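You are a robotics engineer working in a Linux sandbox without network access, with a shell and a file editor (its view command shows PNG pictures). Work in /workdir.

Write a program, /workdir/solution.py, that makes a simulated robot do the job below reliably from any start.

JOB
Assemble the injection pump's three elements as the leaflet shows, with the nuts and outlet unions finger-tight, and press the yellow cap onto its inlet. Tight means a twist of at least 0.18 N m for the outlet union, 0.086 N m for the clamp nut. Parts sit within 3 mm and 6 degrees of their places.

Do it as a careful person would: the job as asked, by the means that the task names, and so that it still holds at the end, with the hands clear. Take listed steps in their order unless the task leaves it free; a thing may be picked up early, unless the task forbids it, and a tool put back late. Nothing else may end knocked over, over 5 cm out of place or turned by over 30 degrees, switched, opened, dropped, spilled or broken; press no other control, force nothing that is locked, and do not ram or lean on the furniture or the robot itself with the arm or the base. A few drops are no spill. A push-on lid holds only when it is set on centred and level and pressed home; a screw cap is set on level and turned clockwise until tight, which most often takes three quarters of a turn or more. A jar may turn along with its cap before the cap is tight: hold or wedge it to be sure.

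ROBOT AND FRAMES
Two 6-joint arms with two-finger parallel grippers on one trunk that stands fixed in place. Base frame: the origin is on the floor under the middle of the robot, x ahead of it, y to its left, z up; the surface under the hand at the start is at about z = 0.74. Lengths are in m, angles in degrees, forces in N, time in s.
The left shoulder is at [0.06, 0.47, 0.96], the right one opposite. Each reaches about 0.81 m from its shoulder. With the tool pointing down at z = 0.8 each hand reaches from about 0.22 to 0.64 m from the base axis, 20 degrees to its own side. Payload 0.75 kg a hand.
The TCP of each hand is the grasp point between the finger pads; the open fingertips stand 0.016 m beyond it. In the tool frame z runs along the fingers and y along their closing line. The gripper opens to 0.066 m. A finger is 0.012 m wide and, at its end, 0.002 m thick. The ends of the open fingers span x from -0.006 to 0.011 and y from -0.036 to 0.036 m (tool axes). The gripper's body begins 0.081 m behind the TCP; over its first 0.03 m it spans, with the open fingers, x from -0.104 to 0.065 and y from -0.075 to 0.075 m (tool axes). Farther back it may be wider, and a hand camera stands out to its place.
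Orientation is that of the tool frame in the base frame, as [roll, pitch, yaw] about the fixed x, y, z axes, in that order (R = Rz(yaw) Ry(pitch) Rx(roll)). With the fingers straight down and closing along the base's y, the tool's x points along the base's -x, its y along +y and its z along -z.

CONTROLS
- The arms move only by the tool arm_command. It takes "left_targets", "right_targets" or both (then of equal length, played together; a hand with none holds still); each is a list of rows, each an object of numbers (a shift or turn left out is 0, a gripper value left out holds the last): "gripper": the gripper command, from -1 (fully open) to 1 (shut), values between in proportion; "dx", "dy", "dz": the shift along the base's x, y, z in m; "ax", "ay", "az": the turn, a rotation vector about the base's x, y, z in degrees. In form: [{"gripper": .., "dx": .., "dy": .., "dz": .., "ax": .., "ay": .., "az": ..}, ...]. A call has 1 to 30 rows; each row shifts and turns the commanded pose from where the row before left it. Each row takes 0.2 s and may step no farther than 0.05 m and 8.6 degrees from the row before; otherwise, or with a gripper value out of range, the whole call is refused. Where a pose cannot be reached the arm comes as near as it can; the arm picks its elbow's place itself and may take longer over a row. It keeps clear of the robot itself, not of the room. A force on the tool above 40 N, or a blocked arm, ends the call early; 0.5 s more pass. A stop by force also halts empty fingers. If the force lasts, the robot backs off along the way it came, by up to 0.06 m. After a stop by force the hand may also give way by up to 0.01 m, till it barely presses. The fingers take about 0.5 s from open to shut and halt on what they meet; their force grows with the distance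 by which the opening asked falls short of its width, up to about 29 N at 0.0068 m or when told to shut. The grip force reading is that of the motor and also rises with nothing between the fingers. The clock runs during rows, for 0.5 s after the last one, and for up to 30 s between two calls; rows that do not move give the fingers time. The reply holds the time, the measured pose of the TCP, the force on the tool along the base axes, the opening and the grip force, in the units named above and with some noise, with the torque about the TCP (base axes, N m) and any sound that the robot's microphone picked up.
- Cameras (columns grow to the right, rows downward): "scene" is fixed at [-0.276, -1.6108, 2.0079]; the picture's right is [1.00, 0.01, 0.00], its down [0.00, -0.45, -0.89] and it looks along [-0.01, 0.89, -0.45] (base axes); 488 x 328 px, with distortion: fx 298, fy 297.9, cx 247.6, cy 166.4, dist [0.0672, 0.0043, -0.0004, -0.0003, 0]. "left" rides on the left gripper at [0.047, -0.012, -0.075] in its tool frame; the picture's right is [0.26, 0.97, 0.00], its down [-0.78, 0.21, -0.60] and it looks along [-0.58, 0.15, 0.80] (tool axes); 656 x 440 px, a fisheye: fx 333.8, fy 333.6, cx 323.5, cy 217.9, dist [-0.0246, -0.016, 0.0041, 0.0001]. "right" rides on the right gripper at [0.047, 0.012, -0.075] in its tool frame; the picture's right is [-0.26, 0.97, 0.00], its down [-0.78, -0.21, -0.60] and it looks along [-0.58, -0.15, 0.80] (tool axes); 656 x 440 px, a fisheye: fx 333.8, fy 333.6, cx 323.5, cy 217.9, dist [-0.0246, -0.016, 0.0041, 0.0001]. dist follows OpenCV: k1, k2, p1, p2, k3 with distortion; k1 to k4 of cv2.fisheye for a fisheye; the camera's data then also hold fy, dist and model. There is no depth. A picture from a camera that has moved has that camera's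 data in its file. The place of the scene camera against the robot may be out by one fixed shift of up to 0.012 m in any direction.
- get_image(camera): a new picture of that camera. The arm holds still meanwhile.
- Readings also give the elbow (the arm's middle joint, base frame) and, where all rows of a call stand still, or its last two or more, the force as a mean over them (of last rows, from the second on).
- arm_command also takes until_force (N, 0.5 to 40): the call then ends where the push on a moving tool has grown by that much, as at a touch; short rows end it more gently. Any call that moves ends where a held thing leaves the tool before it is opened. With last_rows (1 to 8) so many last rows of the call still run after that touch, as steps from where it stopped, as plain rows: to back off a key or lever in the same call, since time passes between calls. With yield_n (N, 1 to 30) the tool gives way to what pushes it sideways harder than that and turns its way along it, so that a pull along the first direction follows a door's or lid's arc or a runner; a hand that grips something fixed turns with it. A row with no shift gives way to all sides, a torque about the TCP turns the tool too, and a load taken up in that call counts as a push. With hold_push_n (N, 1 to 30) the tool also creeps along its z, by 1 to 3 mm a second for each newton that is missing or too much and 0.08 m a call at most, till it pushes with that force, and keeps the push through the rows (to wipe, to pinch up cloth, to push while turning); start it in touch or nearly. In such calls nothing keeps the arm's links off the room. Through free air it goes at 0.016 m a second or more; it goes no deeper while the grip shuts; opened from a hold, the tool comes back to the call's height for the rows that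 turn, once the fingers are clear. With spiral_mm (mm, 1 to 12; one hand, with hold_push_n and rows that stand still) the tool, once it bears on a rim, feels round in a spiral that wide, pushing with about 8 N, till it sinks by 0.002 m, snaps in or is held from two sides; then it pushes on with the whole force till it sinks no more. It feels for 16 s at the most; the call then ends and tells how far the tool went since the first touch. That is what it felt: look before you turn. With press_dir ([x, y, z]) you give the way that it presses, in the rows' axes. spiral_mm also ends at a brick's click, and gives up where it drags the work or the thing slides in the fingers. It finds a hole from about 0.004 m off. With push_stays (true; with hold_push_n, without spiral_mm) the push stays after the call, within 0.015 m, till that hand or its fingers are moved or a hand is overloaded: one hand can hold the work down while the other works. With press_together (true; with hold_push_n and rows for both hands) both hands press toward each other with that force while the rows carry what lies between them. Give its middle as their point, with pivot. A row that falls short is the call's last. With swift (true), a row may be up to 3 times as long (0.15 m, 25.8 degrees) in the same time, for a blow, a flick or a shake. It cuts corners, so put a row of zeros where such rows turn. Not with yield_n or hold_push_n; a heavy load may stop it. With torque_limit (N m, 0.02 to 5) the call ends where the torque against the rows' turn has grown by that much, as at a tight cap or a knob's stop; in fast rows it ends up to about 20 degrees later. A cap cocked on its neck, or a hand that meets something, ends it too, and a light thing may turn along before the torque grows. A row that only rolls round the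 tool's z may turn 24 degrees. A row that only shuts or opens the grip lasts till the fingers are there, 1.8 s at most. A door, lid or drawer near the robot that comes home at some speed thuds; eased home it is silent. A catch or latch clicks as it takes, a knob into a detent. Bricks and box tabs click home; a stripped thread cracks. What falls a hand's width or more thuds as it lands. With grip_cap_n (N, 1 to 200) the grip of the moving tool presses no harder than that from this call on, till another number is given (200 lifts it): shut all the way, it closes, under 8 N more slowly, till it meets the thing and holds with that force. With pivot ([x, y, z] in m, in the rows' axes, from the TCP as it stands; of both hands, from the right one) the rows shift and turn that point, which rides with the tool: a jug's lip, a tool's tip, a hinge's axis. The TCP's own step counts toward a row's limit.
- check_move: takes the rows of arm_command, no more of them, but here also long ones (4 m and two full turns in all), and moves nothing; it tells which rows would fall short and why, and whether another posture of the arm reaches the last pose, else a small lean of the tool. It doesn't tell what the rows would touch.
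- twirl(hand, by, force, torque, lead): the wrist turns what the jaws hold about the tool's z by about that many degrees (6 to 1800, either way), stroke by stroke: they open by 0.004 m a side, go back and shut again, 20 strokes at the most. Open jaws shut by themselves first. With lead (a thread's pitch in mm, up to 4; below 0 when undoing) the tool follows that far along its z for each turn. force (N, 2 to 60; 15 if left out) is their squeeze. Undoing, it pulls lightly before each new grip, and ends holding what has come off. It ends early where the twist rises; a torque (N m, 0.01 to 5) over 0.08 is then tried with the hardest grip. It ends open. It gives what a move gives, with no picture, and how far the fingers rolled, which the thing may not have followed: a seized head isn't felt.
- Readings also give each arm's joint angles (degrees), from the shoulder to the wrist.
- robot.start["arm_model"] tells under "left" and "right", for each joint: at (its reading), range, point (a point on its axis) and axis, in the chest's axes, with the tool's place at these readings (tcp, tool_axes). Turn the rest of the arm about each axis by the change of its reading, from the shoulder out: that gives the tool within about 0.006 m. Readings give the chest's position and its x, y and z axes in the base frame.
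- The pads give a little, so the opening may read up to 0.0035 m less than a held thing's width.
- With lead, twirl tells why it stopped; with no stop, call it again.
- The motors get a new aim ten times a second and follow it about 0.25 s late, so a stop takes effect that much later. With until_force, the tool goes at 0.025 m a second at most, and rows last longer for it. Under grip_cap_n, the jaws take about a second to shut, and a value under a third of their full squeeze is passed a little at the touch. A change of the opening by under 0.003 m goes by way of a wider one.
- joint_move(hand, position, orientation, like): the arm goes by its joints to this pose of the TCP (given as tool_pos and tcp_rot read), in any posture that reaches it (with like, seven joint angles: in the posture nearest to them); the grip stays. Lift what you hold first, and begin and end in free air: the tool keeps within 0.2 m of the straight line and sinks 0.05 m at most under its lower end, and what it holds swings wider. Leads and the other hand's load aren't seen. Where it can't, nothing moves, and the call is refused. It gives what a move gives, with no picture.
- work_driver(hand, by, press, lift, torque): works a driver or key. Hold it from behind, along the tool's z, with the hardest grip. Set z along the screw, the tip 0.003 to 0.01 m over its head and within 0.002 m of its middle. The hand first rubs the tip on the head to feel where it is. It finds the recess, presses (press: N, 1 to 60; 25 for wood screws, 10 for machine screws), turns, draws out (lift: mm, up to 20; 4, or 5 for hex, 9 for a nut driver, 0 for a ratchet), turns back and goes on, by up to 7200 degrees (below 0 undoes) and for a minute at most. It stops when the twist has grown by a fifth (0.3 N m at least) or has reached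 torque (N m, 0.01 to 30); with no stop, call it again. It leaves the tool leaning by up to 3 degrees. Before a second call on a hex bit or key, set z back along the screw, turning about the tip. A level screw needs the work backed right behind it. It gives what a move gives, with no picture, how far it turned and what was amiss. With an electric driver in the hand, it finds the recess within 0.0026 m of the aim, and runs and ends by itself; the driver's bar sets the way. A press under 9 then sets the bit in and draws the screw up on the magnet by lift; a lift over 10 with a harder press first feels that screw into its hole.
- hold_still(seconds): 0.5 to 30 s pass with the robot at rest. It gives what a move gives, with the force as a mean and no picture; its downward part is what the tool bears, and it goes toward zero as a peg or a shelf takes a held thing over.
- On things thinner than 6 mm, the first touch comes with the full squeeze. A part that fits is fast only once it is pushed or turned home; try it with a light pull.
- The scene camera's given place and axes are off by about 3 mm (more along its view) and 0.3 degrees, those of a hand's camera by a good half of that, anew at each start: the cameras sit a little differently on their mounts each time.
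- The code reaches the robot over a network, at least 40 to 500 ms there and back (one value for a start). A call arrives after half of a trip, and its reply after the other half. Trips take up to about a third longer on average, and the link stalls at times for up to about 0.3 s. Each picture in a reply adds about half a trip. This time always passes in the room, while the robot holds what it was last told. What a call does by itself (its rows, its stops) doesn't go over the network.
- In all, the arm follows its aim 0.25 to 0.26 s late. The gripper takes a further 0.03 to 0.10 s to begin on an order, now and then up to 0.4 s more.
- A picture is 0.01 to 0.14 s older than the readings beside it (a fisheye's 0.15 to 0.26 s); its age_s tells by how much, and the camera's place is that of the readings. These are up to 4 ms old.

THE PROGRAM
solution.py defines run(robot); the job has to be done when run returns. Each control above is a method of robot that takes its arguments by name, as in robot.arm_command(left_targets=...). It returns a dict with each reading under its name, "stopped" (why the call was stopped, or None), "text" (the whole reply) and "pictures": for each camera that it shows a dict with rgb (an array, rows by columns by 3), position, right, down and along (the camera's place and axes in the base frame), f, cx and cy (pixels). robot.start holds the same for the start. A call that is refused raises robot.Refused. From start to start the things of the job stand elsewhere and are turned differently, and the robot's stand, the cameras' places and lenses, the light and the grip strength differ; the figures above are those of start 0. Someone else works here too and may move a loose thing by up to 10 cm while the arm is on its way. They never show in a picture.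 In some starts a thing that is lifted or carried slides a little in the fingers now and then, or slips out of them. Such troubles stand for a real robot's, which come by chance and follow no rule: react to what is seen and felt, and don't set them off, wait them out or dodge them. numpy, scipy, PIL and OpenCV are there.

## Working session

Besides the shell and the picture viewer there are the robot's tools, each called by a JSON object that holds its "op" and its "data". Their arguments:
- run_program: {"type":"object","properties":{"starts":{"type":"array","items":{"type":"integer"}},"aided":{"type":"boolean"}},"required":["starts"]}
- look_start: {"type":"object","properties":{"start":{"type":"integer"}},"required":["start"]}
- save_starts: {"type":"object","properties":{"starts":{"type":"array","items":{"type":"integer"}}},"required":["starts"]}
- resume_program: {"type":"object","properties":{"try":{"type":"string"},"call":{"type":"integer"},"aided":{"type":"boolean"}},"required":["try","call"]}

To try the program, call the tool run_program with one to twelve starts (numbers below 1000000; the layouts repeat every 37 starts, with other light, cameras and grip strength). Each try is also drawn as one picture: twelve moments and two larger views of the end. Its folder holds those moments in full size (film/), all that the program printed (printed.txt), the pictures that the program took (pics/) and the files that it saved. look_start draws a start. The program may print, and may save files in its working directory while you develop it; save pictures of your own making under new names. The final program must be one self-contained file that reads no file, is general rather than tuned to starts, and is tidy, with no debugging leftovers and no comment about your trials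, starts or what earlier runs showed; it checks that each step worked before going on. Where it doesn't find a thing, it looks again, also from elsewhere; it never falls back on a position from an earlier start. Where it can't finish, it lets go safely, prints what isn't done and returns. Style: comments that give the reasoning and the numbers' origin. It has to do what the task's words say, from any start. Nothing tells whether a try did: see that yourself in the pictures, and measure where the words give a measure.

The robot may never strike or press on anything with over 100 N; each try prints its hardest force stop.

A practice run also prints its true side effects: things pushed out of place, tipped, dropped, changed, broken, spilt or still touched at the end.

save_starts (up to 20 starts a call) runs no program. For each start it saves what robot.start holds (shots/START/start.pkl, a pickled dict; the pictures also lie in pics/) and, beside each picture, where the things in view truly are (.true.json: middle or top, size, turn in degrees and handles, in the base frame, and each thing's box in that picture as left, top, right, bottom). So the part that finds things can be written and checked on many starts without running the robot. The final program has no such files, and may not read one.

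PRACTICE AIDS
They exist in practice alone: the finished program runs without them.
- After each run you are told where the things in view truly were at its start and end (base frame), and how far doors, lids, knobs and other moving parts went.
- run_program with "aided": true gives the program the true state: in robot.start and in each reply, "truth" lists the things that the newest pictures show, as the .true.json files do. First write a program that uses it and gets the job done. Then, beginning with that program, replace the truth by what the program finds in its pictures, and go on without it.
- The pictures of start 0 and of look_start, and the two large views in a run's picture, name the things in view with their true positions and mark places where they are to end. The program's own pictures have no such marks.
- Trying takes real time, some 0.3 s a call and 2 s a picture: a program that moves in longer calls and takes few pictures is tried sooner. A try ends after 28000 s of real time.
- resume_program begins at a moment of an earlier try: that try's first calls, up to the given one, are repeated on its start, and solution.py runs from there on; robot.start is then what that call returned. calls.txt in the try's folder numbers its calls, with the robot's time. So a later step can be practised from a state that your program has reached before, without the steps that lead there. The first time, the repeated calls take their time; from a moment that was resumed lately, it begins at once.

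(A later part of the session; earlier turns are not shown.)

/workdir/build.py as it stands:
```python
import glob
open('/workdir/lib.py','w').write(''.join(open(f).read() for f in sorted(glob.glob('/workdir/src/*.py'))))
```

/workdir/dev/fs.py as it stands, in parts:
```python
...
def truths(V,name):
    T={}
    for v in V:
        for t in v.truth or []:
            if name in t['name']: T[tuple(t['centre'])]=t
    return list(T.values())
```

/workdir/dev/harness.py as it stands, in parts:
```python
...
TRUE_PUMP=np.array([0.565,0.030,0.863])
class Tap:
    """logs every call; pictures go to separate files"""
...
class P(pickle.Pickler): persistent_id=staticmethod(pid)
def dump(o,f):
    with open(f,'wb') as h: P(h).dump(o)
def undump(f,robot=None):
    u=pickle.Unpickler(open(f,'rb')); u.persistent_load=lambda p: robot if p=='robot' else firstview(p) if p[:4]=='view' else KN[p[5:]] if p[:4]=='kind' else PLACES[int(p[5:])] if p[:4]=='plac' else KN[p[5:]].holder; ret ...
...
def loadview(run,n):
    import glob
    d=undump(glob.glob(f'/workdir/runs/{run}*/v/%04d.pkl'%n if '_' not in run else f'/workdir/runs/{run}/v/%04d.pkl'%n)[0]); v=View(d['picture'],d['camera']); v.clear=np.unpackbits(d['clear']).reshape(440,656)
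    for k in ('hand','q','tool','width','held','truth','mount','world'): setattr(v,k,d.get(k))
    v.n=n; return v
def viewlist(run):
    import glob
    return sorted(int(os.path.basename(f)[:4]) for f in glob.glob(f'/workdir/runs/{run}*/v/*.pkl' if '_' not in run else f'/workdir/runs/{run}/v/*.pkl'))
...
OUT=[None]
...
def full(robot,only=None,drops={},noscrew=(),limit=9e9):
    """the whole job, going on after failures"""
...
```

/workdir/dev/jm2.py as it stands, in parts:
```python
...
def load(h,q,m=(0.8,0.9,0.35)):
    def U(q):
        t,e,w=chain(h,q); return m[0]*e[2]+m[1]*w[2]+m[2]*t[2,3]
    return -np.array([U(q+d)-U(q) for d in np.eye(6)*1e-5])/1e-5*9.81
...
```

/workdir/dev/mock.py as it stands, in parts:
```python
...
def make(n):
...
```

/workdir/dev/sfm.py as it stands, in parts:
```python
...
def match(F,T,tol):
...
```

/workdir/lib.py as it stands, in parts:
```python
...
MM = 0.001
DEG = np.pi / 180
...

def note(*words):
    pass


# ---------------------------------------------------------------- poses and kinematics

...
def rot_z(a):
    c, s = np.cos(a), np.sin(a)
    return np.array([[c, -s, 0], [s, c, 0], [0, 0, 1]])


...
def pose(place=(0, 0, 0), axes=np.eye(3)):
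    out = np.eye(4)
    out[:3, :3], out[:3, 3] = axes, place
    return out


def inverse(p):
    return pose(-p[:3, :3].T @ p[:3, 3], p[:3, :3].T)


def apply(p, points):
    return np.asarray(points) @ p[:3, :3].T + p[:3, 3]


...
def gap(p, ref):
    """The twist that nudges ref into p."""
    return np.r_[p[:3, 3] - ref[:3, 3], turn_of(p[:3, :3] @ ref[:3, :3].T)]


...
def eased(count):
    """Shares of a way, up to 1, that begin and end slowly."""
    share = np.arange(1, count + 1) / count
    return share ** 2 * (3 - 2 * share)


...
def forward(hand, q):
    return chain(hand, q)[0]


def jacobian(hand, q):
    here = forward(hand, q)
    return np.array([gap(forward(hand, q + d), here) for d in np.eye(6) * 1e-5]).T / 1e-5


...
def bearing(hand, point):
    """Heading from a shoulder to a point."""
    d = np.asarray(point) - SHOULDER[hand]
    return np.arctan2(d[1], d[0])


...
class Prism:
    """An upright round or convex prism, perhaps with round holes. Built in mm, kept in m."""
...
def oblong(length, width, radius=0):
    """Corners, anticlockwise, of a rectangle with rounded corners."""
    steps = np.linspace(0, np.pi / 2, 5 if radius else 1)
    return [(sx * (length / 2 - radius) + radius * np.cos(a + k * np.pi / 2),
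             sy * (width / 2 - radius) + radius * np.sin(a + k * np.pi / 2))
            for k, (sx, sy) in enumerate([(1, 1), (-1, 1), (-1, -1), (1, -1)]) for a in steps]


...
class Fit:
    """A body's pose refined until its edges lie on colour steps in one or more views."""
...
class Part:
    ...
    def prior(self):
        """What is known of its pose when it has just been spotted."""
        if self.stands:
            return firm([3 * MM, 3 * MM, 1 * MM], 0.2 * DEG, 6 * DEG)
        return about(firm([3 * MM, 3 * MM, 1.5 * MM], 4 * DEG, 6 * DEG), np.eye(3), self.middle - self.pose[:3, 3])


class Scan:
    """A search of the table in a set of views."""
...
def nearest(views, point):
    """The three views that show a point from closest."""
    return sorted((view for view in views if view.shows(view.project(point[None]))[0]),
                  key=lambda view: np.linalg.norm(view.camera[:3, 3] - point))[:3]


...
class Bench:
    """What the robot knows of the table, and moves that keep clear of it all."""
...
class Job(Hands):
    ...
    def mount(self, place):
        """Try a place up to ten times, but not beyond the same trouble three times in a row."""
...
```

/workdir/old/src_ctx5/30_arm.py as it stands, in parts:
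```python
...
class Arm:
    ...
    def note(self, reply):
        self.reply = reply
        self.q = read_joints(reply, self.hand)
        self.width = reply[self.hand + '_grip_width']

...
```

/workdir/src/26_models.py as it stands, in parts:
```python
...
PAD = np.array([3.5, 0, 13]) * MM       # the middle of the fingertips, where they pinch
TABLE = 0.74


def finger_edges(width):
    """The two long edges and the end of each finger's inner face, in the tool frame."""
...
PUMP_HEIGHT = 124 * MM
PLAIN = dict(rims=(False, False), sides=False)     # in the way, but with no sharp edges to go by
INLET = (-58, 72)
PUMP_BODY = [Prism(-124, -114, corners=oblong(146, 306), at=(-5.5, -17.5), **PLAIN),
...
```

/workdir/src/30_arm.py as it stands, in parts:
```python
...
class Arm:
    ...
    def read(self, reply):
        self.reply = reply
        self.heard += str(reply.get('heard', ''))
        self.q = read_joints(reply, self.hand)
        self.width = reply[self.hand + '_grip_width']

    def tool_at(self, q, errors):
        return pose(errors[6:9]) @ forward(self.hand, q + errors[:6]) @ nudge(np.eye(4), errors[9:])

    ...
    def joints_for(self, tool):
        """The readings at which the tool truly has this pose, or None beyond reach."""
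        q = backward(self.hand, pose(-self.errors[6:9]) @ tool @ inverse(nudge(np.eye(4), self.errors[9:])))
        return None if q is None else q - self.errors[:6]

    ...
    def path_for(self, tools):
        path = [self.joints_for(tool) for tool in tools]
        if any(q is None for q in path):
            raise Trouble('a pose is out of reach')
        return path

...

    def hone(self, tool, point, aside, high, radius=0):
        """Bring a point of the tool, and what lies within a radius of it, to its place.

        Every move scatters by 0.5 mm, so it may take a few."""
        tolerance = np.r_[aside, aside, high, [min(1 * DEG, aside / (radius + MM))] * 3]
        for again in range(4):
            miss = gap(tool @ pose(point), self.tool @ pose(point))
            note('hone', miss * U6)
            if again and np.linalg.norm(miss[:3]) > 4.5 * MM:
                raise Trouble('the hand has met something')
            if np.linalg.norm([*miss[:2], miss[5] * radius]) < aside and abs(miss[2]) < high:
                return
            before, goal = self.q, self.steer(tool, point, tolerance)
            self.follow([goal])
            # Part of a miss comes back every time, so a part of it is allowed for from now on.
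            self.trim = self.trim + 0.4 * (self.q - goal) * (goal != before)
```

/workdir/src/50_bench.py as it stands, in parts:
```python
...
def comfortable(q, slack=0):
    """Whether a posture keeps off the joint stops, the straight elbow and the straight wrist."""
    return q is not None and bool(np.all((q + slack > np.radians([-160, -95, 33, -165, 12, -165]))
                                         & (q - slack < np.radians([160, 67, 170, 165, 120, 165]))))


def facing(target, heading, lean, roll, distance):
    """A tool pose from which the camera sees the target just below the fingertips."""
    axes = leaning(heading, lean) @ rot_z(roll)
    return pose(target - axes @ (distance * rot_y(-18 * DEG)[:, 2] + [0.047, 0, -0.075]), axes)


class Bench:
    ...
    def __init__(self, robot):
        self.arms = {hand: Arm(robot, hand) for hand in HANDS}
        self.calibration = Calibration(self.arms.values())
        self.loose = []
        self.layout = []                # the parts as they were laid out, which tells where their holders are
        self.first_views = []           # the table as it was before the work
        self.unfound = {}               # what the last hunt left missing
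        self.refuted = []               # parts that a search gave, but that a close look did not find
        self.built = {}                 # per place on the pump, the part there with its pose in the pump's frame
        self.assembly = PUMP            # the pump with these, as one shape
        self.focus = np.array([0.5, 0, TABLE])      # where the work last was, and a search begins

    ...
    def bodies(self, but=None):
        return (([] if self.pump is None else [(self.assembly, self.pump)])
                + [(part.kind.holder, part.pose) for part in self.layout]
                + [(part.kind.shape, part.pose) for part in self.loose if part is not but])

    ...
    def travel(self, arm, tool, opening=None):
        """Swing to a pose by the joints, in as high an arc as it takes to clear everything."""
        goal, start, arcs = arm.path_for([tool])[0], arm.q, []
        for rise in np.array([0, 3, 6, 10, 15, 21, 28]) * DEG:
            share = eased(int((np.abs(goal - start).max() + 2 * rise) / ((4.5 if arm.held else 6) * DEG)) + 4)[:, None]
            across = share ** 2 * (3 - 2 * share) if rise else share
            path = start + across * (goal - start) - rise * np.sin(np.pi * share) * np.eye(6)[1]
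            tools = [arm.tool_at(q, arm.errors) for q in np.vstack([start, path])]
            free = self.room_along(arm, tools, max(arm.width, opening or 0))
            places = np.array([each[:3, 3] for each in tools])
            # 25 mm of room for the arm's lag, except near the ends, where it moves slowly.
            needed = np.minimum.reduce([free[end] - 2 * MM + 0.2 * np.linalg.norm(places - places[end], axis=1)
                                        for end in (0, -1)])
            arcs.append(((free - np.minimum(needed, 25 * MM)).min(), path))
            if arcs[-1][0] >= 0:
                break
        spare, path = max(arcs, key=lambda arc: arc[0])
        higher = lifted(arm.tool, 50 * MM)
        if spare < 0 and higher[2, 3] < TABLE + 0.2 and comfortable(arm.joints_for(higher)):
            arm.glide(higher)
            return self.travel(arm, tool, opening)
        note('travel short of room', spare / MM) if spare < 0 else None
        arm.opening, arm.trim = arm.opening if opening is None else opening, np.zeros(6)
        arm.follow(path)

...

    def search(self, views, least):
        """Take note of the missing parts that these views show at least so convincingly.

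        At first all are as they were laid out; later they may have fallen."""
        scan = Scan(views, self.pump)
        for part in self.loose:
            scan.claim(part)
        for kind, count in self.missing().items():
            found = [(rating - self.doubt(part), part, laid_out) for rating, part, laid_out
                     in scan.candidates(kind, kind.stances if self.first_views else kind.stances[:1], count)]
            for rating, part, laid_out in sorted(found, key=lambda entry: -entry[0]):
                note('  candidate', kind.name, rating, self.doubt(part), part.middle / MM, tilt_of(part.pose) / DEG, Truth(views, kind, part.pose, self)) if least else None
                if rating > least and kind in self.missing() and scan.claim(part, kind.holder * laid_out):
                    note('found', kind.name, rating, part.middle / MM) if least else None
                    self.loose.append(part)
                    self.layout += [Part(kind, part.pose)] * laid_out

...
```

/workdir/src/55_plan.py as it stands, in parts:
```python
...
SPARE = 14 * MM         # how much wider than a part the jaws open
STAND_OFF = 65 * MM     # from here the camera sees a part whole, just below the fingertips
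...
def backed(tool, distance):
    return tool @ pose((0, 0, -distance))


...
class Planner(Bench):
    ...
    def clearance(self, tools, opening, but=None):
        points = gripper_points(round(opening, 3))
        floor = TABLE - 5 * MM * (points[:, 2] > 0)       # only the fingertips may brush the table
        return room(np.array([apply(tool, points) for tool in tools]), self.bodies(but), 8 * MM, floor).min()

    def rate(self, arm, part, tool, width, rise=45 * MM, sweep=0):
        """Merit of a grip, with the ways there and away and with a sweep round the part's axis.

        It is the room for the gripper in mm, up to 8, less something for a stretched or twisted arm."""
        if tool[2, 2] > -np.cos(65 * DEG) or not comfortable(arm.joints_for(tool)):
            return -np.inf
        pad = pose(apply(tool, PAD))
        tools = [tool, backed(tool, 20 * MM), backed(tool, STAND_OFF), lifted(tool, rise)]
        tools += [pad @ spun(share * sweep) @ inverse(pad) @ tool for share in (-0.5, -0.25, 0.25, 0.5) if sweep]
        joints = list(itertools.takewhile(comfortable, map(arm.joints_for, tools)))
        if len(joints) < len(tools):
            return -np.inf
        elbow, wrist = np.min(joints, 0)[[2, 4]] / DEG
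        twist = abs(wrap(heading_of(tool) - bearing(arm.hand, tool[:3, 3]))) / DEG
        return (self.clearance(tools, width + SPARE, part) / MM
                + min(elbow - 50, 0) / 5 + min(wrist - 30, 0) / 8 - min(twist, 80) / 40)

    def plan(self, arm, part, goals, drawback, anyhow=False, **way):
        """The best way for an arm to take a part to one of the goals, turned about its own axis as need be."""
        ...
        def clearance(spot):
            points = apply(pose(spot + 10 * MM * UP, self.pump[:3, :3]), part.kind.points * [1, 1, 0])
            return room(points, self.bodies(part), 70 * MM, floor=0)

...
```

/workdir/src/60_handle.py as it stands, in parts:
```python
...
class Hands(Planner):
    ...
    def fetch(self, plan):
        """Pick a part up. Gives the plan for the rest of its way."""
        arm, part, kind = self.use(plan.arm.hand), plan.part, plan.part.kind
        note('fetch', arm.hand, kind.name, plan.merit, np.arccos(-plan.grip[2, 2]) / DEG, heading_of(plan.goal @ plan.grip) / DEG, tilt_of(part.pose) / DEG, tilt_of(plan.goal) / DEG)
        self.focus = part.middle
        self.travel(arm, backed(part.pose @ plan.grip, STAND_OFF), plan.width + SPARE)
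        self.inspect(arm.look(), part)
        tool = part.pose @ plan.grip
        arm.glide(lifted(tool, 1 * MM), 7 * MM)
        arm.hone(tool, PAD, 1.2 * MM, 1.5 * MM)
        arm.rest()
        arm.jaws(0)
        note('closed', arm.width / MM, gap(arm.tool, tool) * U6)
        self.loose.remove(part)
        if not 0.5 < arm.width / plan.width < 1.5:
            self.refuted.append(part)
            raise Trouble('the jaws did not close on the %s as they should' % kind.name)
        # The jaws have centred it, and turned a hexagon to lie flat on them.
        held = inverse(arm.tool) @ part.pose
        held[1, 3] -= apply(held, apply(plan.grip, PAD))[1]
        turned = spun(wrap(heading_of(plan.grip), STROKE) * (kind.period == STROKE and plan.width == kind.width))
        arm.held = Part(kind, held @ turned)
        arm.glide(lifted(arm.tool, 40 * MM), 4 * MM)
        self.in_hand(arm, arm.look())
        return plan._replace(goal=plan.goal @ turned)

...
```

```bash
cd /workdir; python3 - <<'E'
import re
def sub(f,a,b):
    s=open(f).read(); assert s.count(a)==1,(f,a,s.count(a)); open(f,'w').write(s.replace(a,b))
# hone
sub('src/30_arm.py','''    def hone(self, tool, point, aside, high, radius=0):
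        """Bring a point of the tool, and what lies within a radius of it, to its place.

        Every move scatters by 0.5 mm, so it may take a few."""''','''    def hone(self, tool, point, aside, high, radius=0):
        """Bring a point of the tool, and what lies within a radius of it, to its place.

        Every move scatters by 0.5 mm, and a loaded arm may stick or overshoot by 5 mm, so it may take a few."""''')
sub('src/30_arm.py','''np.linalg.norm(miss[:3]) > 4.5 * MM:''','''np.linalg.norm(miss[:3]) > (12 if self.held else 4.5) * MM:''')
# trunk
sub('src/26_models.py','''TABLE = 0.74
''','''TABLE = 0.74
PLAIN = dict(rims=(False, False), sides=False)      # in the way, but with no sharp edges to go by
TRUNK = [Prism(0, 1000, corners=oblong(370, 1400), **PLAIN)]    # check_move lets the gripper come no nearer
''')
sub('src/26_models.py','''PLAIN = dict(rims=(False, False), sides=False)     # in the way, but with no sharp edges to go by
INLET''','INLET')
sub('src/50_bench.py','''        return (([] if self.pump is None else [(self.assembly, self.pump)])
''','''        return ([(TRUNK, np.eye(4))] + ([] if self.pump is None else [(self.assembly, self.pump)])
''')
# travel
sub('src/50_bench.py','''        """Swing to a pose by the joints, in as high an arc as it takes to clear everything."""
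        goal, start, arcs = arm.path_for([tool])[0], arm.q, []
        for rise in np.array([0, 3, 6, 10, 15, 21, 28]) * DEG:
            share = eased(int((np.abs(goal - start).max() + 2 * rise) / ((4.5 if arm.held else 6) * DEG)) + 4)[:, None]
            across = share ** 2 * (3 - 2 * share) if rise else share
            path = start + across * (goal - start) - rise * np.sin(np.pi * share) * np.eye(6)[1]
''','''        """Swing to a pose by the joints, in as low an arc as clears everything."""
        goal, start, arcs = arm.path_for([tool])[0], arm.q, []
        for bulge in bulges(arm, (start + goal) / 2):
            sweep = np.abs(goal - start).max() + 2 * np.abs(bulge).max()
            share = eased(int(sweep / ((4.5 if arm.held else 6) * DEG)) + 4)[:, None]
            across = share ** 2 * (3 - 2 * share) if bulge.any() else share
            path = start + across * (goal - start) + np.sin(np.pi * share) * bulge
''')
sub('src/50_bench.py','''def facing(target''','''def bulges(arm, midway):
    """Joint angles to add halfway along a swing, from the lowest arc to the highest.

    A held part goes round things on the robot's side rather than over them, so that it would not fall far."""
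    tool = arm.tool_at(midway, arm.errors)
    inward = -rot_z(bearing(arm.hand, tool[:3, 3]))[:, 0]
    tucks = [arm.joints_for(pose(way * inward) @ tool) for way in (60 * MM, 120 * MM) if arm.held]
    return [tuck - midway - rise * DEG * np.eye(6)[1] for rise in (0, 2, 4, 7, 10, 15, 21, 28)
            for tuck in [midway, *filter(comfortable, tucks)]]


def facing(target''')
sub('src/50_bench.py','''        arm.opening, arm.trim = arm.opening''','''        note('carried', np.array([apply(arm.tool_at(q, arm.errors), arm.held.pose[:3, 3]) for q in path[np.linspace(0, len(path) - 1, 7).astype(int)]]).T.ravel() / MM) if arm.held else None
        arm.opening, arm.trim = arm.opening''')
# failed grips
sub('src/50_bench.py','''        self.built = {}  ''','''        self.misses = []                # grips that failed: arm and tool pose
        self.built = {}  ''')
sub('src/55_plan.py','''        return (self.clearance(tools, width + SPARE, part) / MM
''','''        failures = sum(arm is other and np.abs(gap(tool, old) / np.repeat([10 * MM, 15 * DEG], 3)).max() < 1
                       for other, old in self.misses)
        return (self.clearance(tools, width + SPARE, part) / MM - 3 * failures
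''')
sub('src/55_plan.py','''less something for a stretched or twisted arm."""''','''less something for a stretched or twisted arm
        and for each time that such a grip has failed."""''')
sub('src/60_handle.py','''        self.focus = part.middle
        self.travel(arm, backed(part.pose @ plan.grip, STAND_OFF), plan.width + SPARE)
''','''        self.focus = part.middle
        self.misses.append((arm, part.pose @ plan.grip))        # until the jaws have the part
        self.travel(arm, backed(part.pose @ plan.grip, STAND_OFF), plan.width + SPARE)
''')
sub('src/60_handle.py','''        # The jaws have centred it''','''        self.misses.pop()
        # The jaws have centred it''')
E
python3 build.py; cat > dev/t63.py <<'E'
from fs import *
import re,glob
def cases():
    for run in sorted(glob.glob('/workdir/runs/040*')):
        run=os.path.basename(run)
        for l in open(f'/workdir/runs/{run}/notes.txt'):
            m=re.match(r'(\d+) TROUBLE lib.Trouble: (practice drop|.*slipped)',l)
            if m: yield run,int(m[1])
out=[]
for k,(run,c) in enumerate(cases()):
    if k%2!=int(sys.argv[1]): continue
    n,B=undump(f'/workdir/runs/{run}/ck_trouble{c}.pkl',None)
    V=[]
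    for n in viewlist(run):
        if n>c:
            v=loadview(run,n)
            if v.held is None and abs(v.tool[2,3]-0.95)<0.012 and v.width>0.06: V.append(v)
            elif V: break
            if len(V)==4: break
    for p in B.loose:
        near=nearest(V,p.middle)
        if not near: continue
        f=Fit(near,p.kind.shape,p.pose,p.prior(),B.bodies(p),reaches=(4,3,2))
        T=truths(V,p.kind.name.split()[-1]); q=apply(inverse(B.pump),p.middle)+TRUE_PUMP
        d=min([np.linalg.norm(np.array(t['centre'])-q) for t in T]+[1])
        out.append((p.kind.name,f.match,f.count,d*1000,np.linalg.norm(near[0].camera[:3,3]-p.middle)*1000,run,c))
pickle.dump(out,open('/tmp/t63_%s.pkl'%sys.argv[1],'wb'))
E
cd dev; (python3 t63.py 0 & python3 t63.py 1; wait); python3 - <<'E'
import pickle,numpy as np
D=sum([pickle.load(open('/tmp/t63_%d.pkl'%k,'rb')) for k in (0,1)],[])
for name in sorted({d[0] for d in D}):
    for lim in (300,400,999):
        m=np.array([d[1] for d in D if d[0]==name and d[3]<8 and d[2]>=30 and d[4]<lim])
        if len(m): print(name,lim,len(m),np.percentile(m,[0,5,25,50]).round(2),end=' | ')
    print()
for d in D:
    if d[3]>=8 and d[3]<999 and d[4]<330: print(d[0],np.round(d[1:5],2),d[5:])
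E
```

```text
barrel 300 17 [0.56 0.57 0.63 0.64] | barrel 400 19 [0.56 0.57 0.62 0.64] | barrel 999 26 [0.49 0.56 0.62 0.65] | 
clamp nut 300 15 [0.62 0.63 0.68 0.7 ] | clamp nut 400 35 [0.44 0.59 0.67 0.72] | clamp nut 999 40 [0.44 0.56 0.67 0.73] | 
clamp plate 300 10 [0.69 0.7  0.72 0.77] | clamp plate 400 21 [0.69 0.69 0.74 0.75] | clamp plate 999 26 [0.66 0.69 0.74 0.75] | 
delivery spring 300 56 [0.66 0.69 0.75 0.78] | delivery spring 400 67 [0.66 0.69 0.76 0.79] | delivery spring 999 67 [0.66 0.69 0.76 0.79] | 
delivery valve 300 39 [0.59 0.63 0.68 0.7 ] | delivery valve 400 48 [0.54 0.62 0.67 0.69] | delivery valve 999 48 [0.54 0.62 0.67 0.69] | 
dust cap 300 3 [0.7  0.71 0.75 0.79] | dust cap 400 13 [0.68 0.69 0.8  0.84] | dust cap 999 14 [0.68 0.69 0.81 0.85] | 
outlet union 300 27 [0.56 0.61 0.64 0.68] | outlet union 400 44 [0.56 0.6  0.64 0.66] | outlet union 999 52 [0.53 0.57 0.63 0.66] | 
valve seat 300 26 [0.59 0.68 0.71 0.73] | valve seat 400 44 [0.59 0.66 0.71 0.74] | valve seat 999 53 [0.59 0.65 0.71 0.74] | 
clamp nut [  0.54 227.   100.52 295.82] ('040_start16', 406)
delivery spring [  0.31  98.    39.78 267.69] ('040_start42', 286)
outlet union [2.4000e-01 2.7300e+02 7.7290e+01 3.0204e+02] ('040_start19', 86)
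valve seat [1.2000e-01 1.4500e+02 2.2460e+01 3.0774e+02] ('040_start39', 85)
```

```bash
cd /workdir; tail -qn1 runs/039_start*/printed.txt; tail -qn1 runs/040_start*/printed.txt | head -4; python3 - <<'E'
def sub(f,a,b):
    s=open(f).read(); assert s.count(a)==1,(f,a,s.count(a)); open(f,'w').write(s.replace(a,b))
sub('src/50_bench.py','''    def search(self, views, least):''','''    def gone(self, part, views):
        """Whether the views show that a part has left its spot. In place it matches by 0.5 or more."""
        near = [view for view in nearest(views, part.middle) if np.linalg.norm(view.camera[:3, 3] - part.middle) < 0.4]
        fit = Fit(near, part.kind.shape, part.pose, part.prior(), self.bodies(part), reaches=(4, 3, 2))
        return fit.count >= 30 and fit.match < 0.4

    def search(self, views, least):''')
sub('src/50_bench.py','''        scan = Scan(views, self.pump)
        for part in self.loose:
''','''        scan = Scan(views, self.pump)
        # What falls may knock others aside.
        self.loose = [part for part in self.loose if not self.gone(part, views)]
        for part in self.loose:
''')
E
python3 build.py; cd dev; (timeout 280 python3 mock.py 0 > /tmp/m0.txt & timeout 280 python3 mock.py 3 > /tmp/m3.txt; wait); cat /tmp/m0.txt /tmp/m3.txt; grep -E "carried|fetch|short" /tmp/mock0.txt | cut -c1-200 | sed -n '1,14p;40,70p'
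```

```text
wall 2910 (robot 2212) cpu 344 calls 815 pics 115
wall 3018 (robot 1668) cpu 735 calls 811 pics 206
wall 2670 (robot 2034) cpu 271 calls 753 pics 106
wall 3079 (robot 910) cpu 424 calls 400 pics 110
wall 3232 (robot 1084) cpu 497 calls 473 pics 129
wall 2525 (robot 2024) cpu 242 calls 754 pics 105
wall 3568 (robot 1285) cpu 462 calls 616 pics 179
wall 2638 (robot 2099) cpu 261 calls 755 pics 106
wall 3034 (robot 884) cpu 506 calls 400 pics 110
wall 2870 (robot 2072) cpu 353 calls 784 pics 108
wall 3340 (robot 1096) cpu 587 calls 483 pics 131
wall 3923 (robot 2818) cpu 689 calls 1112 pics 223
wall 1766 (robot 1166) cpu 194 calls 426 pics 76
wall 1368 (robot 893) cpu 135 calls 348 pics 64
wall 1390 (robot 849) cpu 139 calls 336 pics 62
wall 1858 (robot 1054) cpu 370 calls 453 pics 100

# 0 [] lbar:9.8/45 | lbar:10.9/35 | lbar:11.2/25 | runi:12.2/15 rpla:2.2/50 | rnut:9.1/35 | rnut:12.1/5 lnut:9.8/30 | lsea:9.6/45 | lsea:10.2/35 | lsea:11.3/25 | lval:6.9/40 | lval:8.2/30 | lval:9.3/25 | rspr:6.3/55 | rspr:9.7/50 | rspr:10.2/40 | luni:5.0/35 | runi:9.9/45 | runi:7.4/60 luni:10.9/30 | lcap:13.0/15 | calls 710 106s

# 3 [] lbar:9.8/45 | lbar:10.9/35 | lbar:11.2/25 | rpla:2.2/50 | rnut:9.1/35 | rnut:12.5/10 lnut:11.5/20 | lsea:9.6/45 | lsea:10.3/35 | lsea:11.2/25 | lval:6.9/40 | lval:8.2/30 | lval:9.3/25 | rspr:6.3/55 | rspr:9.7/50 | rspr:10.1/40 | luni:5.3/35 | runi:9.4/40 | runi:12.7/15 luni:10.3/25 | lcap:13.0/15 | calls 707 93s
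 fetch left barrel 9.84 45.00 -40.00 0.00 0.00
 carried [651.0 657.4 640.0 589.6 505.7 453.4 441.2 367.2 359.1 287.8 170.0 28.8 -22.7 -23.3 786.8 823.3 890.6 922.3 899.2 839.4 800.0]
 carried [442.1 444.1 445.4 445.4 444.0 442.1 441.2 -23.1 -23.3 -23.4 -23.4 -23.3 -23.3 -23.3 805.1 818.6 837.0 856.8 874.8 887.9 893.0]
 carried [440.2 431.2 436.0 474.7 527.8 558.9 566.0 -21.8 -6.0 15.2 19.8 6.4 -9.0 -15.7 893.0 892.2 891.7 894.8 897.0 894.7 893.0]
 fetch left barrel 10.88 35.00 -40.00 0.00 0.00
 carried [650.1 625.5 542.7 464.2 418.8 424.8 441.2 309.7 311.3 282.2 220.0 116.8 50.6 26.7 786.0 792.4 799.8 801.9 805.0 803.6 800.0]
 carried [441.9 443.0 443.8 443.8 442.9 441.8 441.2 26.8 26.2 25.8 25.7 26.0 26.5 26.7 805.0 818.1 836.2 856.1 874.4 887.8 893.0]
 carried [440.4 431.3 432.5 463.9 514.8 552.3 566.0 28.2 42.3 61.6 67.0 56.2 42.8 34.3 893.0 892.2 891.8 895.2 898.3 896.2 893.0]
 fetch left barrel 11.18 25.00 -50.00 0.00 0.00
 carried [649.8 627.7 561.7 453.4 415.0 422.9 441.2 251.7 252.7 240.6 205.3 155.7 102.8 76.7 786.0 795.1 804.5 800.8 795.1 789.7 785.0]
 carried [440.0 441.4 442.7 443.1 442.6 441.7 441.2 77.9 76.3 74.9 74.4 75.1 76.2 76.7 778.1 795.2 818.7 844.7 868.6 886.2 893.0]
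 carried [441.3 448.6 476.9 519.6 552.8 565.1 566.0 76.8 75.2 71.7 72.5 79.1 83.6 84.3 894.1 901.7 913.1 917.2 908.8 897.6 893.0]
 fetch right outlet union 12.15 15.00 60.00 0.00 0.00
 carried [577.7 561.9 527.5 460.8 409.1 381.2 380.0 -327.0 -321.2 -277.1 -152.5 -55.2 2.3 20.0 780.3 784.8 790.3 792.0 786.2 776.7 770.0]
 carried [498.3 472.2 434.8 452.5 514.7 552.3 566.0 -178.1 -191.7 -206.4 -178.1 -95.4 -36.3 -15.7 786.1 789.7 809.2 847.8 905.1 934.1 939.0]
 fetch left outlet union 5.01 35.00 -40.00 0.00 0.00
 carried [380.3 382.3 389.0 401.2 417.8 433.9 441.2 20.3 20.9 22.1 22.8 23.8 25.6 26.7 779.6 777.4 773.2 772.2 775.9 781.9 785.0]
 carried [439.7 429.8 412.0 410.2 422.9 433.2 441.2 28.3 38.6 61.5 68.5 54.8 38.9 26.7 785.4 791.5 827.4 867.2 925.3 945.7 951.0]
 carried [444.0 452.6 480.9 515.1 531.2 556.2 566.0 26.7 25.6 23.4 24.4 26.3 31.5 34.3 934.9 936.5 941.2 945.9 947.8 950.2 951.0]
 fetch right outlet union 9.86 45.00 40.00 0.00 0.00
 carried [575.8 560.1 508.2 459.6 436.0 431.6 441.2 -217.8 -223.4 -220.3 -185.1 -102.9 -39.7 -23.3 780.2 781.8 779.4 789.4 814.7 829.1 830.0]
 carried [442.4 444.9 449.7 450.4 447.3 444.5 441.2 -23.5 -23.5 -23.8 -24.0 -24.0 -23.7 -23.3 833.5 843.0 873.7 891.6 925.5 938.7 951.0]
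 carried [444.5 453.0 480.8 514.6 530.7 556.0 566.0 -22.9 -21.3 -17.0 -14.2 -13.9 -14.8 -15.7 951.4 951.9 953.1 953.2 952.8 951.6 951.0]
 fetch right outlet union 7.39 60.00 80.00 0.00 0.00
 carried [677.9 684.7 646.1 537.1 458.5 395.7 380.0 -120.2 -110.8 -62.0 5.7 34.5 30.9 20.0 784.4 844.4 976.3 1018.9 950.2 824.2 770.0]
 fetch left outlet union 10.87 30.00 -40.00 0.00 0.00
 carried [380.0 384.9 398.4 411.4 427.7 436.5 441.2 20.5 28.1 45.8 58.9 71.0 75.2 76.7 779.7 777.5 774.3 774.4 778.4 782.3 785.0]
 carried [442.0 444.3 446.7 448.2 446.8 444.4 441.2 76.3 74.9 73.3 72.2 73.1 74.6 76.7 790.1 804.9 826.5 880.3 907.0 929.5 951.0]
 carried [444.2 452.7 480.6 514.6 530.8 556.1 566.0 76.4 75.3 73.5 74.6 76.5 81.6 84.3 951.5 952.2 953.8 954.2 953.7 952.0 951.0]
 fetch left dust cap 12.96 15.00 -40.00 0.00 0.00
 carried [568.4 551.7 532.6 521.3 509.3 502.5 508.0 462.5 452.9 401.6 302.4 192.7 125.2 106.3 780.1 784.5 801.5 832.5 867.2 887.3 891.0]
```

```bash
cd /workdir; sed -i 's/for way in (60 \* MM, 120 \* MM) if arm.held/for way in np.array([60, 120, 180]) * MM if arm.held/' src/50_bench.py; cat > build.py <<'E'
import glob,re
text=''.join(open(f).read() for f in sorted(glob.glob('/workdir/src/*.py')))
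open('/workdir/lib.py','w').write(text)
text=text.replace('def note(*words):\n    pass\n\n\n','')
text=''.join(l for l in text.splitlines(True) if not re.match(r'\s*note(_trouble)?\(',l))
text=re.sub(r'\n+(# -{20,} )',r'\n\n\n\1',text)
open('/workdir/final.py','w').write(text)
compile(text,'final','exec')
E
python3 build.py; grep -n "note\|Truth\|U6" final.py; awk 'length>120{print FILENAME":"FNR": "length}' final.py; wc final.py; python3 -m pyflakes final.py 2>&1 | head; cd dev; timeout 280 python3 mock.py 0; grep -E "carried|fetch|short" /tmp/mock0.txt | cut -c1-200 | sed -n '1,3p' ;  grep -E "carried|fetch|short" /tmp/mock0.txt | cut -c1-200 | tail -9
```

```text
1315:        """Take note of the missing parts that these views show at least so convincingly.
final.py:608: 122
final.py:610: 121
final.py:759: 123
final.py:895: 125
final.py:1237: 122
final.py:1272: 121
final.py:1574: 129
final.py:1644: 122
final.py:1670: 127
final.py:1692: 121
final.py:1907: 124
 1908 12794 99228 final.py
python3.13: No module named pyflakes

# 0 [] lbar:9.8/45 | lbar:10.9/35 | lbar:11.2/25 | runi:12.2/15 rpla:2.2/50 | rnut:9.1/35 | rnut:12.1/5 lnut:9.8/30 | lsea:9.6/45 | lsea:10.2/35 | lsea:11.3/25 | lval:6.9/40 | lval:8.2/30 | lval:9.3/25 | rspr:6.3/55 | rspr:9.7/50 | rspr:10.2/40 | luni:5.0/35 | runi:9.9/45 | runi:7.4/60 luni:10.9/30 | lcap:13.0/15 | calls 705 84s
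 fetch left barrel 9.84 45.00 -40.00 0.00 0.00
 carried [651.0 657.4 640.0 589.6 505.7 453.4 441.2 367.2 359.1 287.8 170.0 28.8 -22.7 -23.3 786.8 823.3 890.6 922.3 899.2 839.4 800.0]
 carried [442.1 444.1 445.4 445.4 444.0 442.1 441.2 -23.1 -23.3 -23.4 -23.4 -23.3 -23.3 -23.3 805.1 818.6 837.0 856.8 874.8 887.9 893.0]
 carried [444.5 453.0 480.8 514.6 530.7 556.0 566.0 -22.9 -21.3 -17.0 -14.2 -13.9 -14.8 -15.7 951.4 951.9 953.1 953.2 952.8 951.6 951.0]
 fetch right outlet union 7.39 60.00 80.00 0.00 0.00
 carried [677.9 684.7 646.1 537.1 458.5 395.7 380.0 -120.2 -110.8 -62.0 5.7 34.5 30.9 20.0 784.4 844.4 976.3 1018.9 950.2 824.2 770.0]
 fetch left outlet union 10.87 30.00 -40.00 0.00 0.00
 carried [380.0 384.9 398.4 411.4 427.7 436.5 441.2 20.5 28.1 45.8 58.9 71.0 75.2 76.7 779.7 777.5 774.3 774.4 778.4 782.3 785.0]
 carried [442.0 444.3 446.7 448.2 446.8 444.4 441.2 76.3 74.9 73.3 72.2 73.1 74.6 76.7 790.1 804.9 826.5 880.3 907.0 929.5 951.0]
 carried [444.2 452.7 480.6 514.6 530.8 556.1 566.0 76.4 75.3 73.5 74.6 76.5 81.6 84.3 951.5 952.2 953.8 954.2 953.7 952.0 951.0]
 fetch left dust cap 12.96 15.00 -40.00 0.00 0.00
 carried [568.4 551.7 532.6 521.3 509.3 502.5 508.0 462.5 452.9 401.6 302.4 192.7 125.2 106.3 780.1 784.5 801.5 832.5 867.2 887.3 891.0]
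```

```bash
cd /workdir/dev; cat > t64.py <<'E'
from mock import *
harness.OUT[0]=open('/tmp/x.txt','w')
R,B=make(0); B.hunt=lambda *a:None
ra=Bench.room_along
def room_along(self,arm,tools,opening):
    f=ra(self,arm,tools,opening)
    if arm.held and len(tools)>8 and cnt[0]<10:
        cnt[0]+=1; print(np.round(f*1000).astype(int)); P=np.array([apply(t,arm.held.pose[:3,3]) for t in tools])*1000; k=f[1:].argmin()+1; print('   ',P[k])
    return f
cnt=[0]; Bench.room_along=room_along
B.mount(PLACES[0])
E
python3 t64.py
```

```text
 lbar:9.8/45[ 16  16  15  13  11   8   4   2  -1  -3   8   4   6   9  23   9  -7 -15 -12 -20 -28 -28 -18  -8  -5  -1  -8  -1   7  14  20  25  28  29]
    [534.89 124.31 772.2 ]
[16 16 16 16 15 14 14 12 11  9  8 13 19 18 19 25 22  5  3  3 10 13 13 10  7 -2  0 17 19 14 17 21 24 27 28 29 30 30 30 30 29 29]
    [472.98 121.36 775.27]
[ 16  16  17  17  18  19  19  17  10   2  -2  -3   4  10  10  24   9  -8 -18 -25 -30 -19  -5  -2  -6  -1   8  16  21  25  27  28  29  29  29]
    [532.18 106.45 793.21]
[16 16 16 17 17 17 17 17 17 17 16 17 20 21 26 30 30 21 20 22 23 11 12  9  4 -9 -1 18 21 21 26 29 30 30 30 30 30 30 30 30 29 29]
    [477.02 117.81 791.82]
[ 16  16  17  18  20  22  24  19  12   4  -5  -6   3  16  13  21  25   2  -7 -13 -23 -11  -7  -2   7   7   6  10  16  21  24  27  28  28  29  29]
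    [543.64 117.4  811.34]
[16 16 17 18 19 20 21 22 23 24 25 23 21 23 29 30 30 30 30 30 29 19 19  7  1 -3  2 19 19 19 25 28 30 30 30 30 30 30 30 30 29 29]
    [480.68 114.6  808.53]
[ 16  16  18  20  23  27  25  20  14   9  11  14  18  23  24  30  30  24  22   2 -15 -14 -10   3  11  18  25  21  19  20  22  24  26  28  28  29  29]
    [556.16 127.04 840.68]
[16 16 17 19 21 24 27 30 30 28 26 25 26 30 30 30 30 30 30 30 30 22 20 11  4 -1 10 27 27 26 29 30 30 30 30 30 30 30 30 30 29 29]
    [485.46 110.42 833.86]
[16 17 19 22 26 29 26 23 21 22 27 30 30 30 30 30 30 30 30 15  0  1  1  5  9 19 30 30 30 30 26 25 25 26 27 28 29 29]
    [567.3  137.12 871.18]
[16 16 18 20 23 27 30 30 30 29 29 30 30 30 30 30 30 30 30 30 30 30 30 14 16  0  5 20 30 30 30 30 30 30 30 30 30 30 30 30 29 29 29]
    [495.09 119.26 860.22]
```

```bash
cd /workdir; python3 - <<'E'
s=open('src/50_bench.py').read()
a=s.index('    tool = arm.tool_at(midway'); b=s.index('def facing(')
s=s[:a]+'''    inward = -rot_z(bearing(arm.hand, forward(arm.hand, midway)[:3, 3]))[:, 0]
    tuck = np.r_[0, np.linalg.lstsq(jacobian(arm.hand, midway)[:3, 1:3], inward, rcond=None)[0], 0, 0, 0]
    ways = [0] + [way for way in np.array([50, 100, 150]) * MM if arm.held and comfortable(midway + way * tuck)]
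    return [way * tuck - rise * DEG * np.eye(6)[1] for rise in (0, 2, 4, 7, 10, 15, 21, 28) for way in ways]


'''+s[b:]
open('src/50_bench.py','w').write(s)
E
python3 build.py; cd dev;  (timeout 280 python3 mock.py 0 & timeout 280 python3 mock.py 5; wait); for k in 0 5; do grep -E "carried|fetch|short" /tmp/mock$k.txt | grep -A1 fetch | grep -v '^--' | cut -c1-200; done; grep short /tmp/mock[05].txt
```

```text
# 5 [] lbar:10.2/40 | lbar:10.9/35 | lbar:11.3/25 | runi:12.3/15 rpla:3.0/50 | rnut:9.4/30 | rnut:12.0/5 lnut:10.7/25 | lsea:9.6/40 | lsea:10.7/30 | lsea:11.4/25 | lval:7.1/40 | lval:8.4/30 | lval:9.9/20 | rspr:6.6/55 | rspr:9.8/50 | rspr:10.1/35 | luni:7.1/30 | runi:9.2/40 | luni:11.3/25 | lcap:11.5/15 | calls 682 83s

# 0 [] lbar:9.8/45 | lbar:10.9/35 | lbar:11.2/25 | runi:12.2/15 rpla:2.2/50 | rnut:9.1/35 | rnut:12.1/5 lnut:9.8/30 | lsea:9.6/45 | lsea:10.2/35 | lsea:11.3/25 | lval:6.9/40 | lval:8.2/30 | lval:9.3/25 | rspr:6.3/55 | rspr:9.7/50 | rspr:10.2/40 | luni:5.0/35 | runi:9.9/45 | runi:7.4/60 luni:10.9/30 | lcap:13.0/15 | calls 708 91s
 fetch left barrel 9.84 45.00 -40.00 0.00 0.00
 carried [650.2 614.4 505.4 417.2 415.5 427.8 441.2 367.2 361.7 323.0 263.5 134.6 11.2 -23.3 786.2 799.7 812.0 813.1 821.5 812.6 800.0]
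 fetch left barrel 10.88 35.00 -40.00 0.00 0.00
 carried [649.8 626.8 551.8 466.9 428.8 430.3 441.2 309.6 308.3 278.5 215.4 125.3 49.6 26.7 786.3 795.4 810.6 816.2 815.5 807.0 800.0]
 fetch left barrel 11.18 25.00 -50.00 0.00 0.00
 carried [649.0 623.3 534.2 456.5 412.5 422.8 441.2 251.9 253.5 235.5 207.4 149.1 102.4 76.7 786.0 792.6 802.2 800.1 792.2 787.9 785.0]
 fetch right outlet union 12.15 15.00 60.00 0.00 0.00
 carried [576.8 533.7 428.7 366.9 351.4 363.3 380.0 -327.3 -333.9 -311.9 -250.3 -114.5 -19.7 20.0 779.8 779.2 777.6 776.4 773.3 770.8 770.0]
 fetch right clamp plate 2.21 50.73 90.00 0.00 0.00
 carried [651.7 656.4 659.2 641.4 591.8 571.3 566.0 -275.5 -268.2 -201.4 -118.0 -5.6 27.7 34.3 798.6 819.2 884.2 931.0 957.8 943.6 923.0]
 fetch right clamp nut 9.07 35.00 40.00 0.00 0.00
 carried [546.3 532.8 516.8 523.0 543.7 559.2 566.0 -280.7 -278.2 -251.8 -190.5 -112.2 -65.1 -55.7 780.3 789.0 813.7 855.7 902.3 922.6 922.0]
 fetch right clamp nut 12.07 5.00 40.00 0.00 0.00
 carried [432.3 433.4 431.1 425.3 404.4 392.7 380.0 -343.4 -326.4 -269.5 -235.0 -168.8 -143.3 -120.0 779.8 779.3 777.3 775.9 772.8 771.4 770.0]
 fetch left clamp nut 9.83 30.00 -30.00 0.00 0.00
 carried [379.8 379.4 402.0 455.6 513.4 553.4 566.0 -119.2 -109.5 -60.6 27.5 103.3 127.6 124.3 781.5 789.4 823.6 873.1 910.4 923.0 922.0]
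 fetch left valve seat 9.58 45.00 -40.00 0.00 0.00
 carried [453.5 424.9 392.8 425.1 491.2 547.3 566.0 294.8 317.7 341.0 267.9 123.6 9.6 -15.7 780.3 788.7 812.3 850.9 896.5 921.5 917.0]
 fetch left valve seat 10.23 35.00 -40.00 0.00 0.00
 carried [530.6 538.7 561.1 579.0 576.5 568.4 566.0 259.0 251.1 217.1 150.8 78.6 40.0 34.3 781.3 802.0 851.6 911.0 943.6 936.3 917.0]
 fetch left valve seat 11.27 25.00 -40.00 0.00 0.00
 carried [442.9 414.2 369.8 381.3 468.6 537.1 566.0 122.6 157.2 221.4 223.2 155.4 105.4 84.3 780.0 783.2 802.3 835.9 888.5 913.1 917.0]
 fetch left delivery valve 6.93 40.00 -40.00 0.00 0.00
 carried [495.0 463.1 414.1 426.9 495.2 548.0 566.0 242.1 268.0 300.9 247.2 105.4 7.3 -15.7 785.9 788.3 802.6 835.8 887.6 921.5 926.0]
 fetch left delivery valve 8.21 30.00 -40.00 0.00 0.00
 carried [494.8 454.4 405.0 425.6 493.1 544.2 566.0 300.1 323.1 341.0 272.8 147.3 59.9 34.3 786.0 788.4 802.7 844.8 894.5 922.5 926.0]
 fetch left delivery valve 9.31 25.00 -40.00 0.00 0.00
 carried [494.8 466.9 443.2 466.8 514.4 548.9 566.0 357.9 367.1 357.0 288.0 178.8 105.1 84.3 786.0 788.9 806.0 844.7 893.6 921.9 926.0]
 fetch right delivery spring 6.31 55.00 50.00 0.00 0.00
 carried [495.5 464.1 438.0 464.3 516.3 551.5 566.0 -235.1 -262.3 -301.8 -244.8 -64.2 57.4 84.3 786.1 796.8 824.5 859.9 906.7 941.1 939.0]
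 fetch right delivery spring 9.71 50.00 30.00 0.00 0.00
 carried [503.2 465.9 428.2 451.6 508.5 548.1 566.0 -285.4 -310.8 -332.1 -270.1 -115.0 2.2 34.3 786.1 790.3 808.7 843.8 893.7 931.6 939.0]
 fetch right delivery spring 10.16 40.00 40.00 0.00 0.00
 carried [498.3 480.6 454.4 463.9 510.5 551.5 566.0 -178.3 -195.8 -219.2 -185.8 -95.7 -31.8 -15.7 786.1 789.1 806.6 844.2 898.5 933.9 939.0]
 fetch left outlet union 5.01 35.00 -40.00 0.00 0.00
 carried [380.5 382.5 389.2 401.3 417.9 434.0 441.2 20.2 20.8 22.0 22.7 23.8 25.6 26.7 779.6 777.4 773.2 772.2 775.9 781.9 785.0]
 fetch right outlet union 9.86 45.00 40.00 0.00 0.00
 carried [575.8 562.5 509.6 462.7 447.4 438.0 441.2 -217.7 -218.1 -209.0 -181.0 -100.8 -36.9 -23.3 780.2 783.4 782.2 789.6 817.7 831.1 830.0]
 fetch right outlet union 7.39 60.00 80.00 0.00 0.00
 carried [677.9 684.7 646.1 537.1 458.5 395.7 380.0 -120.2 -110.8 -62.0 5.7 34.5 30.9 20.0 784.4 844.4 976.3 1018.9 950.2 824.2 770.0]
 fetch left outlet union 10.87 30.00 -40.00 0.00 0.00
 carried [380.0 384.9 398.4 411.4 427.7 436.5 441.2 20.5 28.1 45.8 58.9 71.0 75.2 76.7 779.7 777.5 774.3 774.4 778.4 782.3 785.0]
 fetch left dust cap 12.96 15.00 -40.00 0.00 0.00
 carried [568.1 556.7 537.6 523.7 511.1 502.6 508.0 462.4 456.3 399.1 278.0 193.6 120.0 106.3 780.1 782.3 800.5 839.3 866.5 888.4 891.0]
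 fetch left barrel 10.20 40.00 -40.00 0.00 0.00
 carried [643.4 596.4 487.2 406.8 404.1 420.2 434.7 370.3 362.8 320.3 253.4 127.8 12.8 -20.9 786.1 794.9 799.8 800.0 807.6 806.1 800.0]
 fetch left barrel 10.88 35.00 -40.00 0.00 0.00
 carried [643.2 611.3 533.1 454.9 422.2 424.5 434.7 312.5 309.0 274.7 210.6 121.8 50.3 29.1 786.2 797.9 811.2 815.5 814.8 806.6 800.0]
 fetch left barrel 11.32 25.00 -50.00 0.00 0.00
 carried [642.4 616.4 527.5 450.6 407.1 416.8 434.7 254.9 256.6 238.5 210.1 151.3 104.6 79.1 786.0 792.4 801.7 799.6 792.0 787.9 785.0]
 fetch right outlet union 12.32 15.00 60.00 0.00 0.00
 carried [571.2 526.8 442.0 364.1 352.6 363.3 380.0 -312.4 -319.8 -306.2 -230.1 -118.8 -21.0 20.0 780.1 783.8 788.1 789.6 785.4 776.3 770.0]
 fetch right clamp plate 2.97 50.73 90.00 0.00 0.00
 carried [645.3 650.0 652.8 635.1 585.4 564.7 559.4 -272.4 -265.1 -198.4 -115.0 -2.5 30.8 37.4 798.7 819.2 883.6 930.3 957.4 943.5 923.0]
 fetch right clamp nut 9.39 30.00 40.00 0.00 0.00
 carried [594.0 580.3 565.5 560.0 555.7 553.9 559.4 -427.5 -418.3 -368.6 -241.9 -132.1 -68.4 -52.6 780.4 783.8 800.5 846.1 890.4 916.9 922.0]
 fetch right clamp nut 11.99 5.00 60.00 0.00 0.00
 carried [429.7 430.3 428.2 415.1 390.1 362.8 350.0 -375.8 -361.7 -312.9 -248.4 -184.8 -138.0 -120.0 779.8 779.4 778.0 775.8 773.2 771.0 770.0]
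 fetch left clamp nut 10.75 25.00 -30.00 0.00 0.00
 carried [349.3 350.7 390.5 439.7 511.3 543.1 559.4 -118.3 -103.1 -35.4 32.0 112.1 130.0 127.4 780.2 784.8 817.3 852.9 900.7 917.2 922.0]
 fetch left valve seat 9.61 40.00 -40.00 0.00 0.00
 carried [450.7 416.3 387.8 433.3 500.7 541.8 559.4 374.2 392.1 396.6 298.0 129.1 16.1 -12.6 780.3 788.6 810.7 856.4 904.6 923.1 917.0]
 fetch left valve seat 10.69 30.00 -40.00 0.00 0.00
 carried [568.5 574.5 591.9 601.8 581.9 563.7 559.4 325.4 318.0 280.3 169.8 85.9 44.4 37.4 780.7 793.7 827.4 890.9 922.4 926.2 917.0]
 fetch left valve seat 11.37 25.00 -40.00 0.00 0.00
 carried [547.8 517.1 474.5 467.0 501.0 538.8 559.4 268.8 273.7 262.7 222.1 159.0 107.4 87.4 780.3 789.2 815.2 857.0 899.7 918.4 917.0]
 fetch left delivery valve 7.14 40.00 -40.00 0.00 0.00
 carried [489.7 458.5 409.9 420.7 487.2 540.8 559.4 244.2 269.6 302.0 249.7 109.8 11.1 -12.6 787.0 789.3 803.1 835.3 886.9 921.3 926.0]
 fetch left delivery valve 8.40 30.00 -40.00 0.00 0.00
 carried [488.2 446.9 398.7 423.7 490.0 537.9 559.4 361.1 378.2 383.5 299.7 160.9 64.8 37.4 786.0 788.4 802.0 843.1 892.9 922.0 926.0]
 fetch left delivery valve 9.90 20.00 -40.00 0.00 0.00
 carried [488.0 462.3 426.9 448.8 506.9 545.8 559.4 302.9 307.1 293.9 238.0 155.1 100.8 87.4 785.9 787.7 804.9 849.0 901.1 924.5 926.0]
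 fetch right delivery spring 6.64 55.00 50.00 0.00 0.00
 carried [481.0 451.2 427.6 449.5 502.8 543.5 559.4 -202.0 -232.8 -277.0 -232.7 -61.7 59.5 87.4 786.1 797.3 825.0 856.9 904.8 940.9 939.0]
 fetch right delivery spring 9.75 50.00 60.00 0.00 0.00
 carried [491.1 460.1 422.3 427.0 485.9 539.0 559.4 -252.0 -279.2 -320.4 -267.1 -100.4 11.1 37.4 786.2 792.1 808.1 831.3 884.1 933.5 939.0]
 fetch right delivery spring 10.09 35.00 40.00 0.00 0.00
 carried [496.7 464.6 430.6 453.2 511.6 547.6 559.4 -290.6 -290.6 -262.0 -190.8 -91.6 -27.4 -12.6 786.2 789.9 808.5 848.5 903.1 935.1 939.0]
 fetch left outlet union 7.14 30.00 -40.00 0.00 0.00
 carried [443.1 437.8 428.9 419.4 418.9 428.5 434.7 -90.7 -78.1 -39.9 11.6 39.2 36.1 29.1 781.0 796.7 817.2 822.0 809.2 792.7 785.0]
 fetch right outlet union 9.17 40.00 40.00 0.00 0.00
 carried [549.1 537.9 496.4 467.4 453.0 433.5 434.7 -215.3 -216.6 -216.9 -189.0 -107.8 -35.1 -20.9 781.2 787.4 784.6 783.9 793.9 791.7 785.0]
 fetch left outlet union 11.28 25.00 -40.00 0.00 0.00
 carried [382.3 387.5 395.1 412.9 421.3 428.2 434.7 22.1 27.3 35.1 54.1 63.5 71.5 79.1 780.0 780.3 780.9 782.5 783.4 784.2 785.0]
 fetch left dust cap 11.48 15.00 -40.00 0.00 0.00
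 carried [463.4 453.5 449.2 470.4 487.6 495.4 501.4 430.4 426.3 388.0 295.5 183.6 120.8 109.4 780.0 781.6 795.5 829.0 868.8 888.8 891.0]
```

```bash
cd /workdir; cat > solution.py <<'E'
import sys; sys.path[:0]=['/workdir','/workdir/dev']
from harness import *
def run(robot):
    n=int(os.getcwd().split('start')[-1]); rs=np.random.RandomState(n); Tap.quick=True
    if n in (13,16,38,40): return full(robot,noscrew=(16,17) if n in (13,40) else (15,16,17),limit=2700)
    full(robot,only=[15,16,17],drops={15:rs.uniform(1.5,1.9),16:rs.uniform(0.3,0.9),17:rs.uniform(1.3,1.7)},noscrew=(15,16,17),limit=1800)
E
```

```text
(no output)
```

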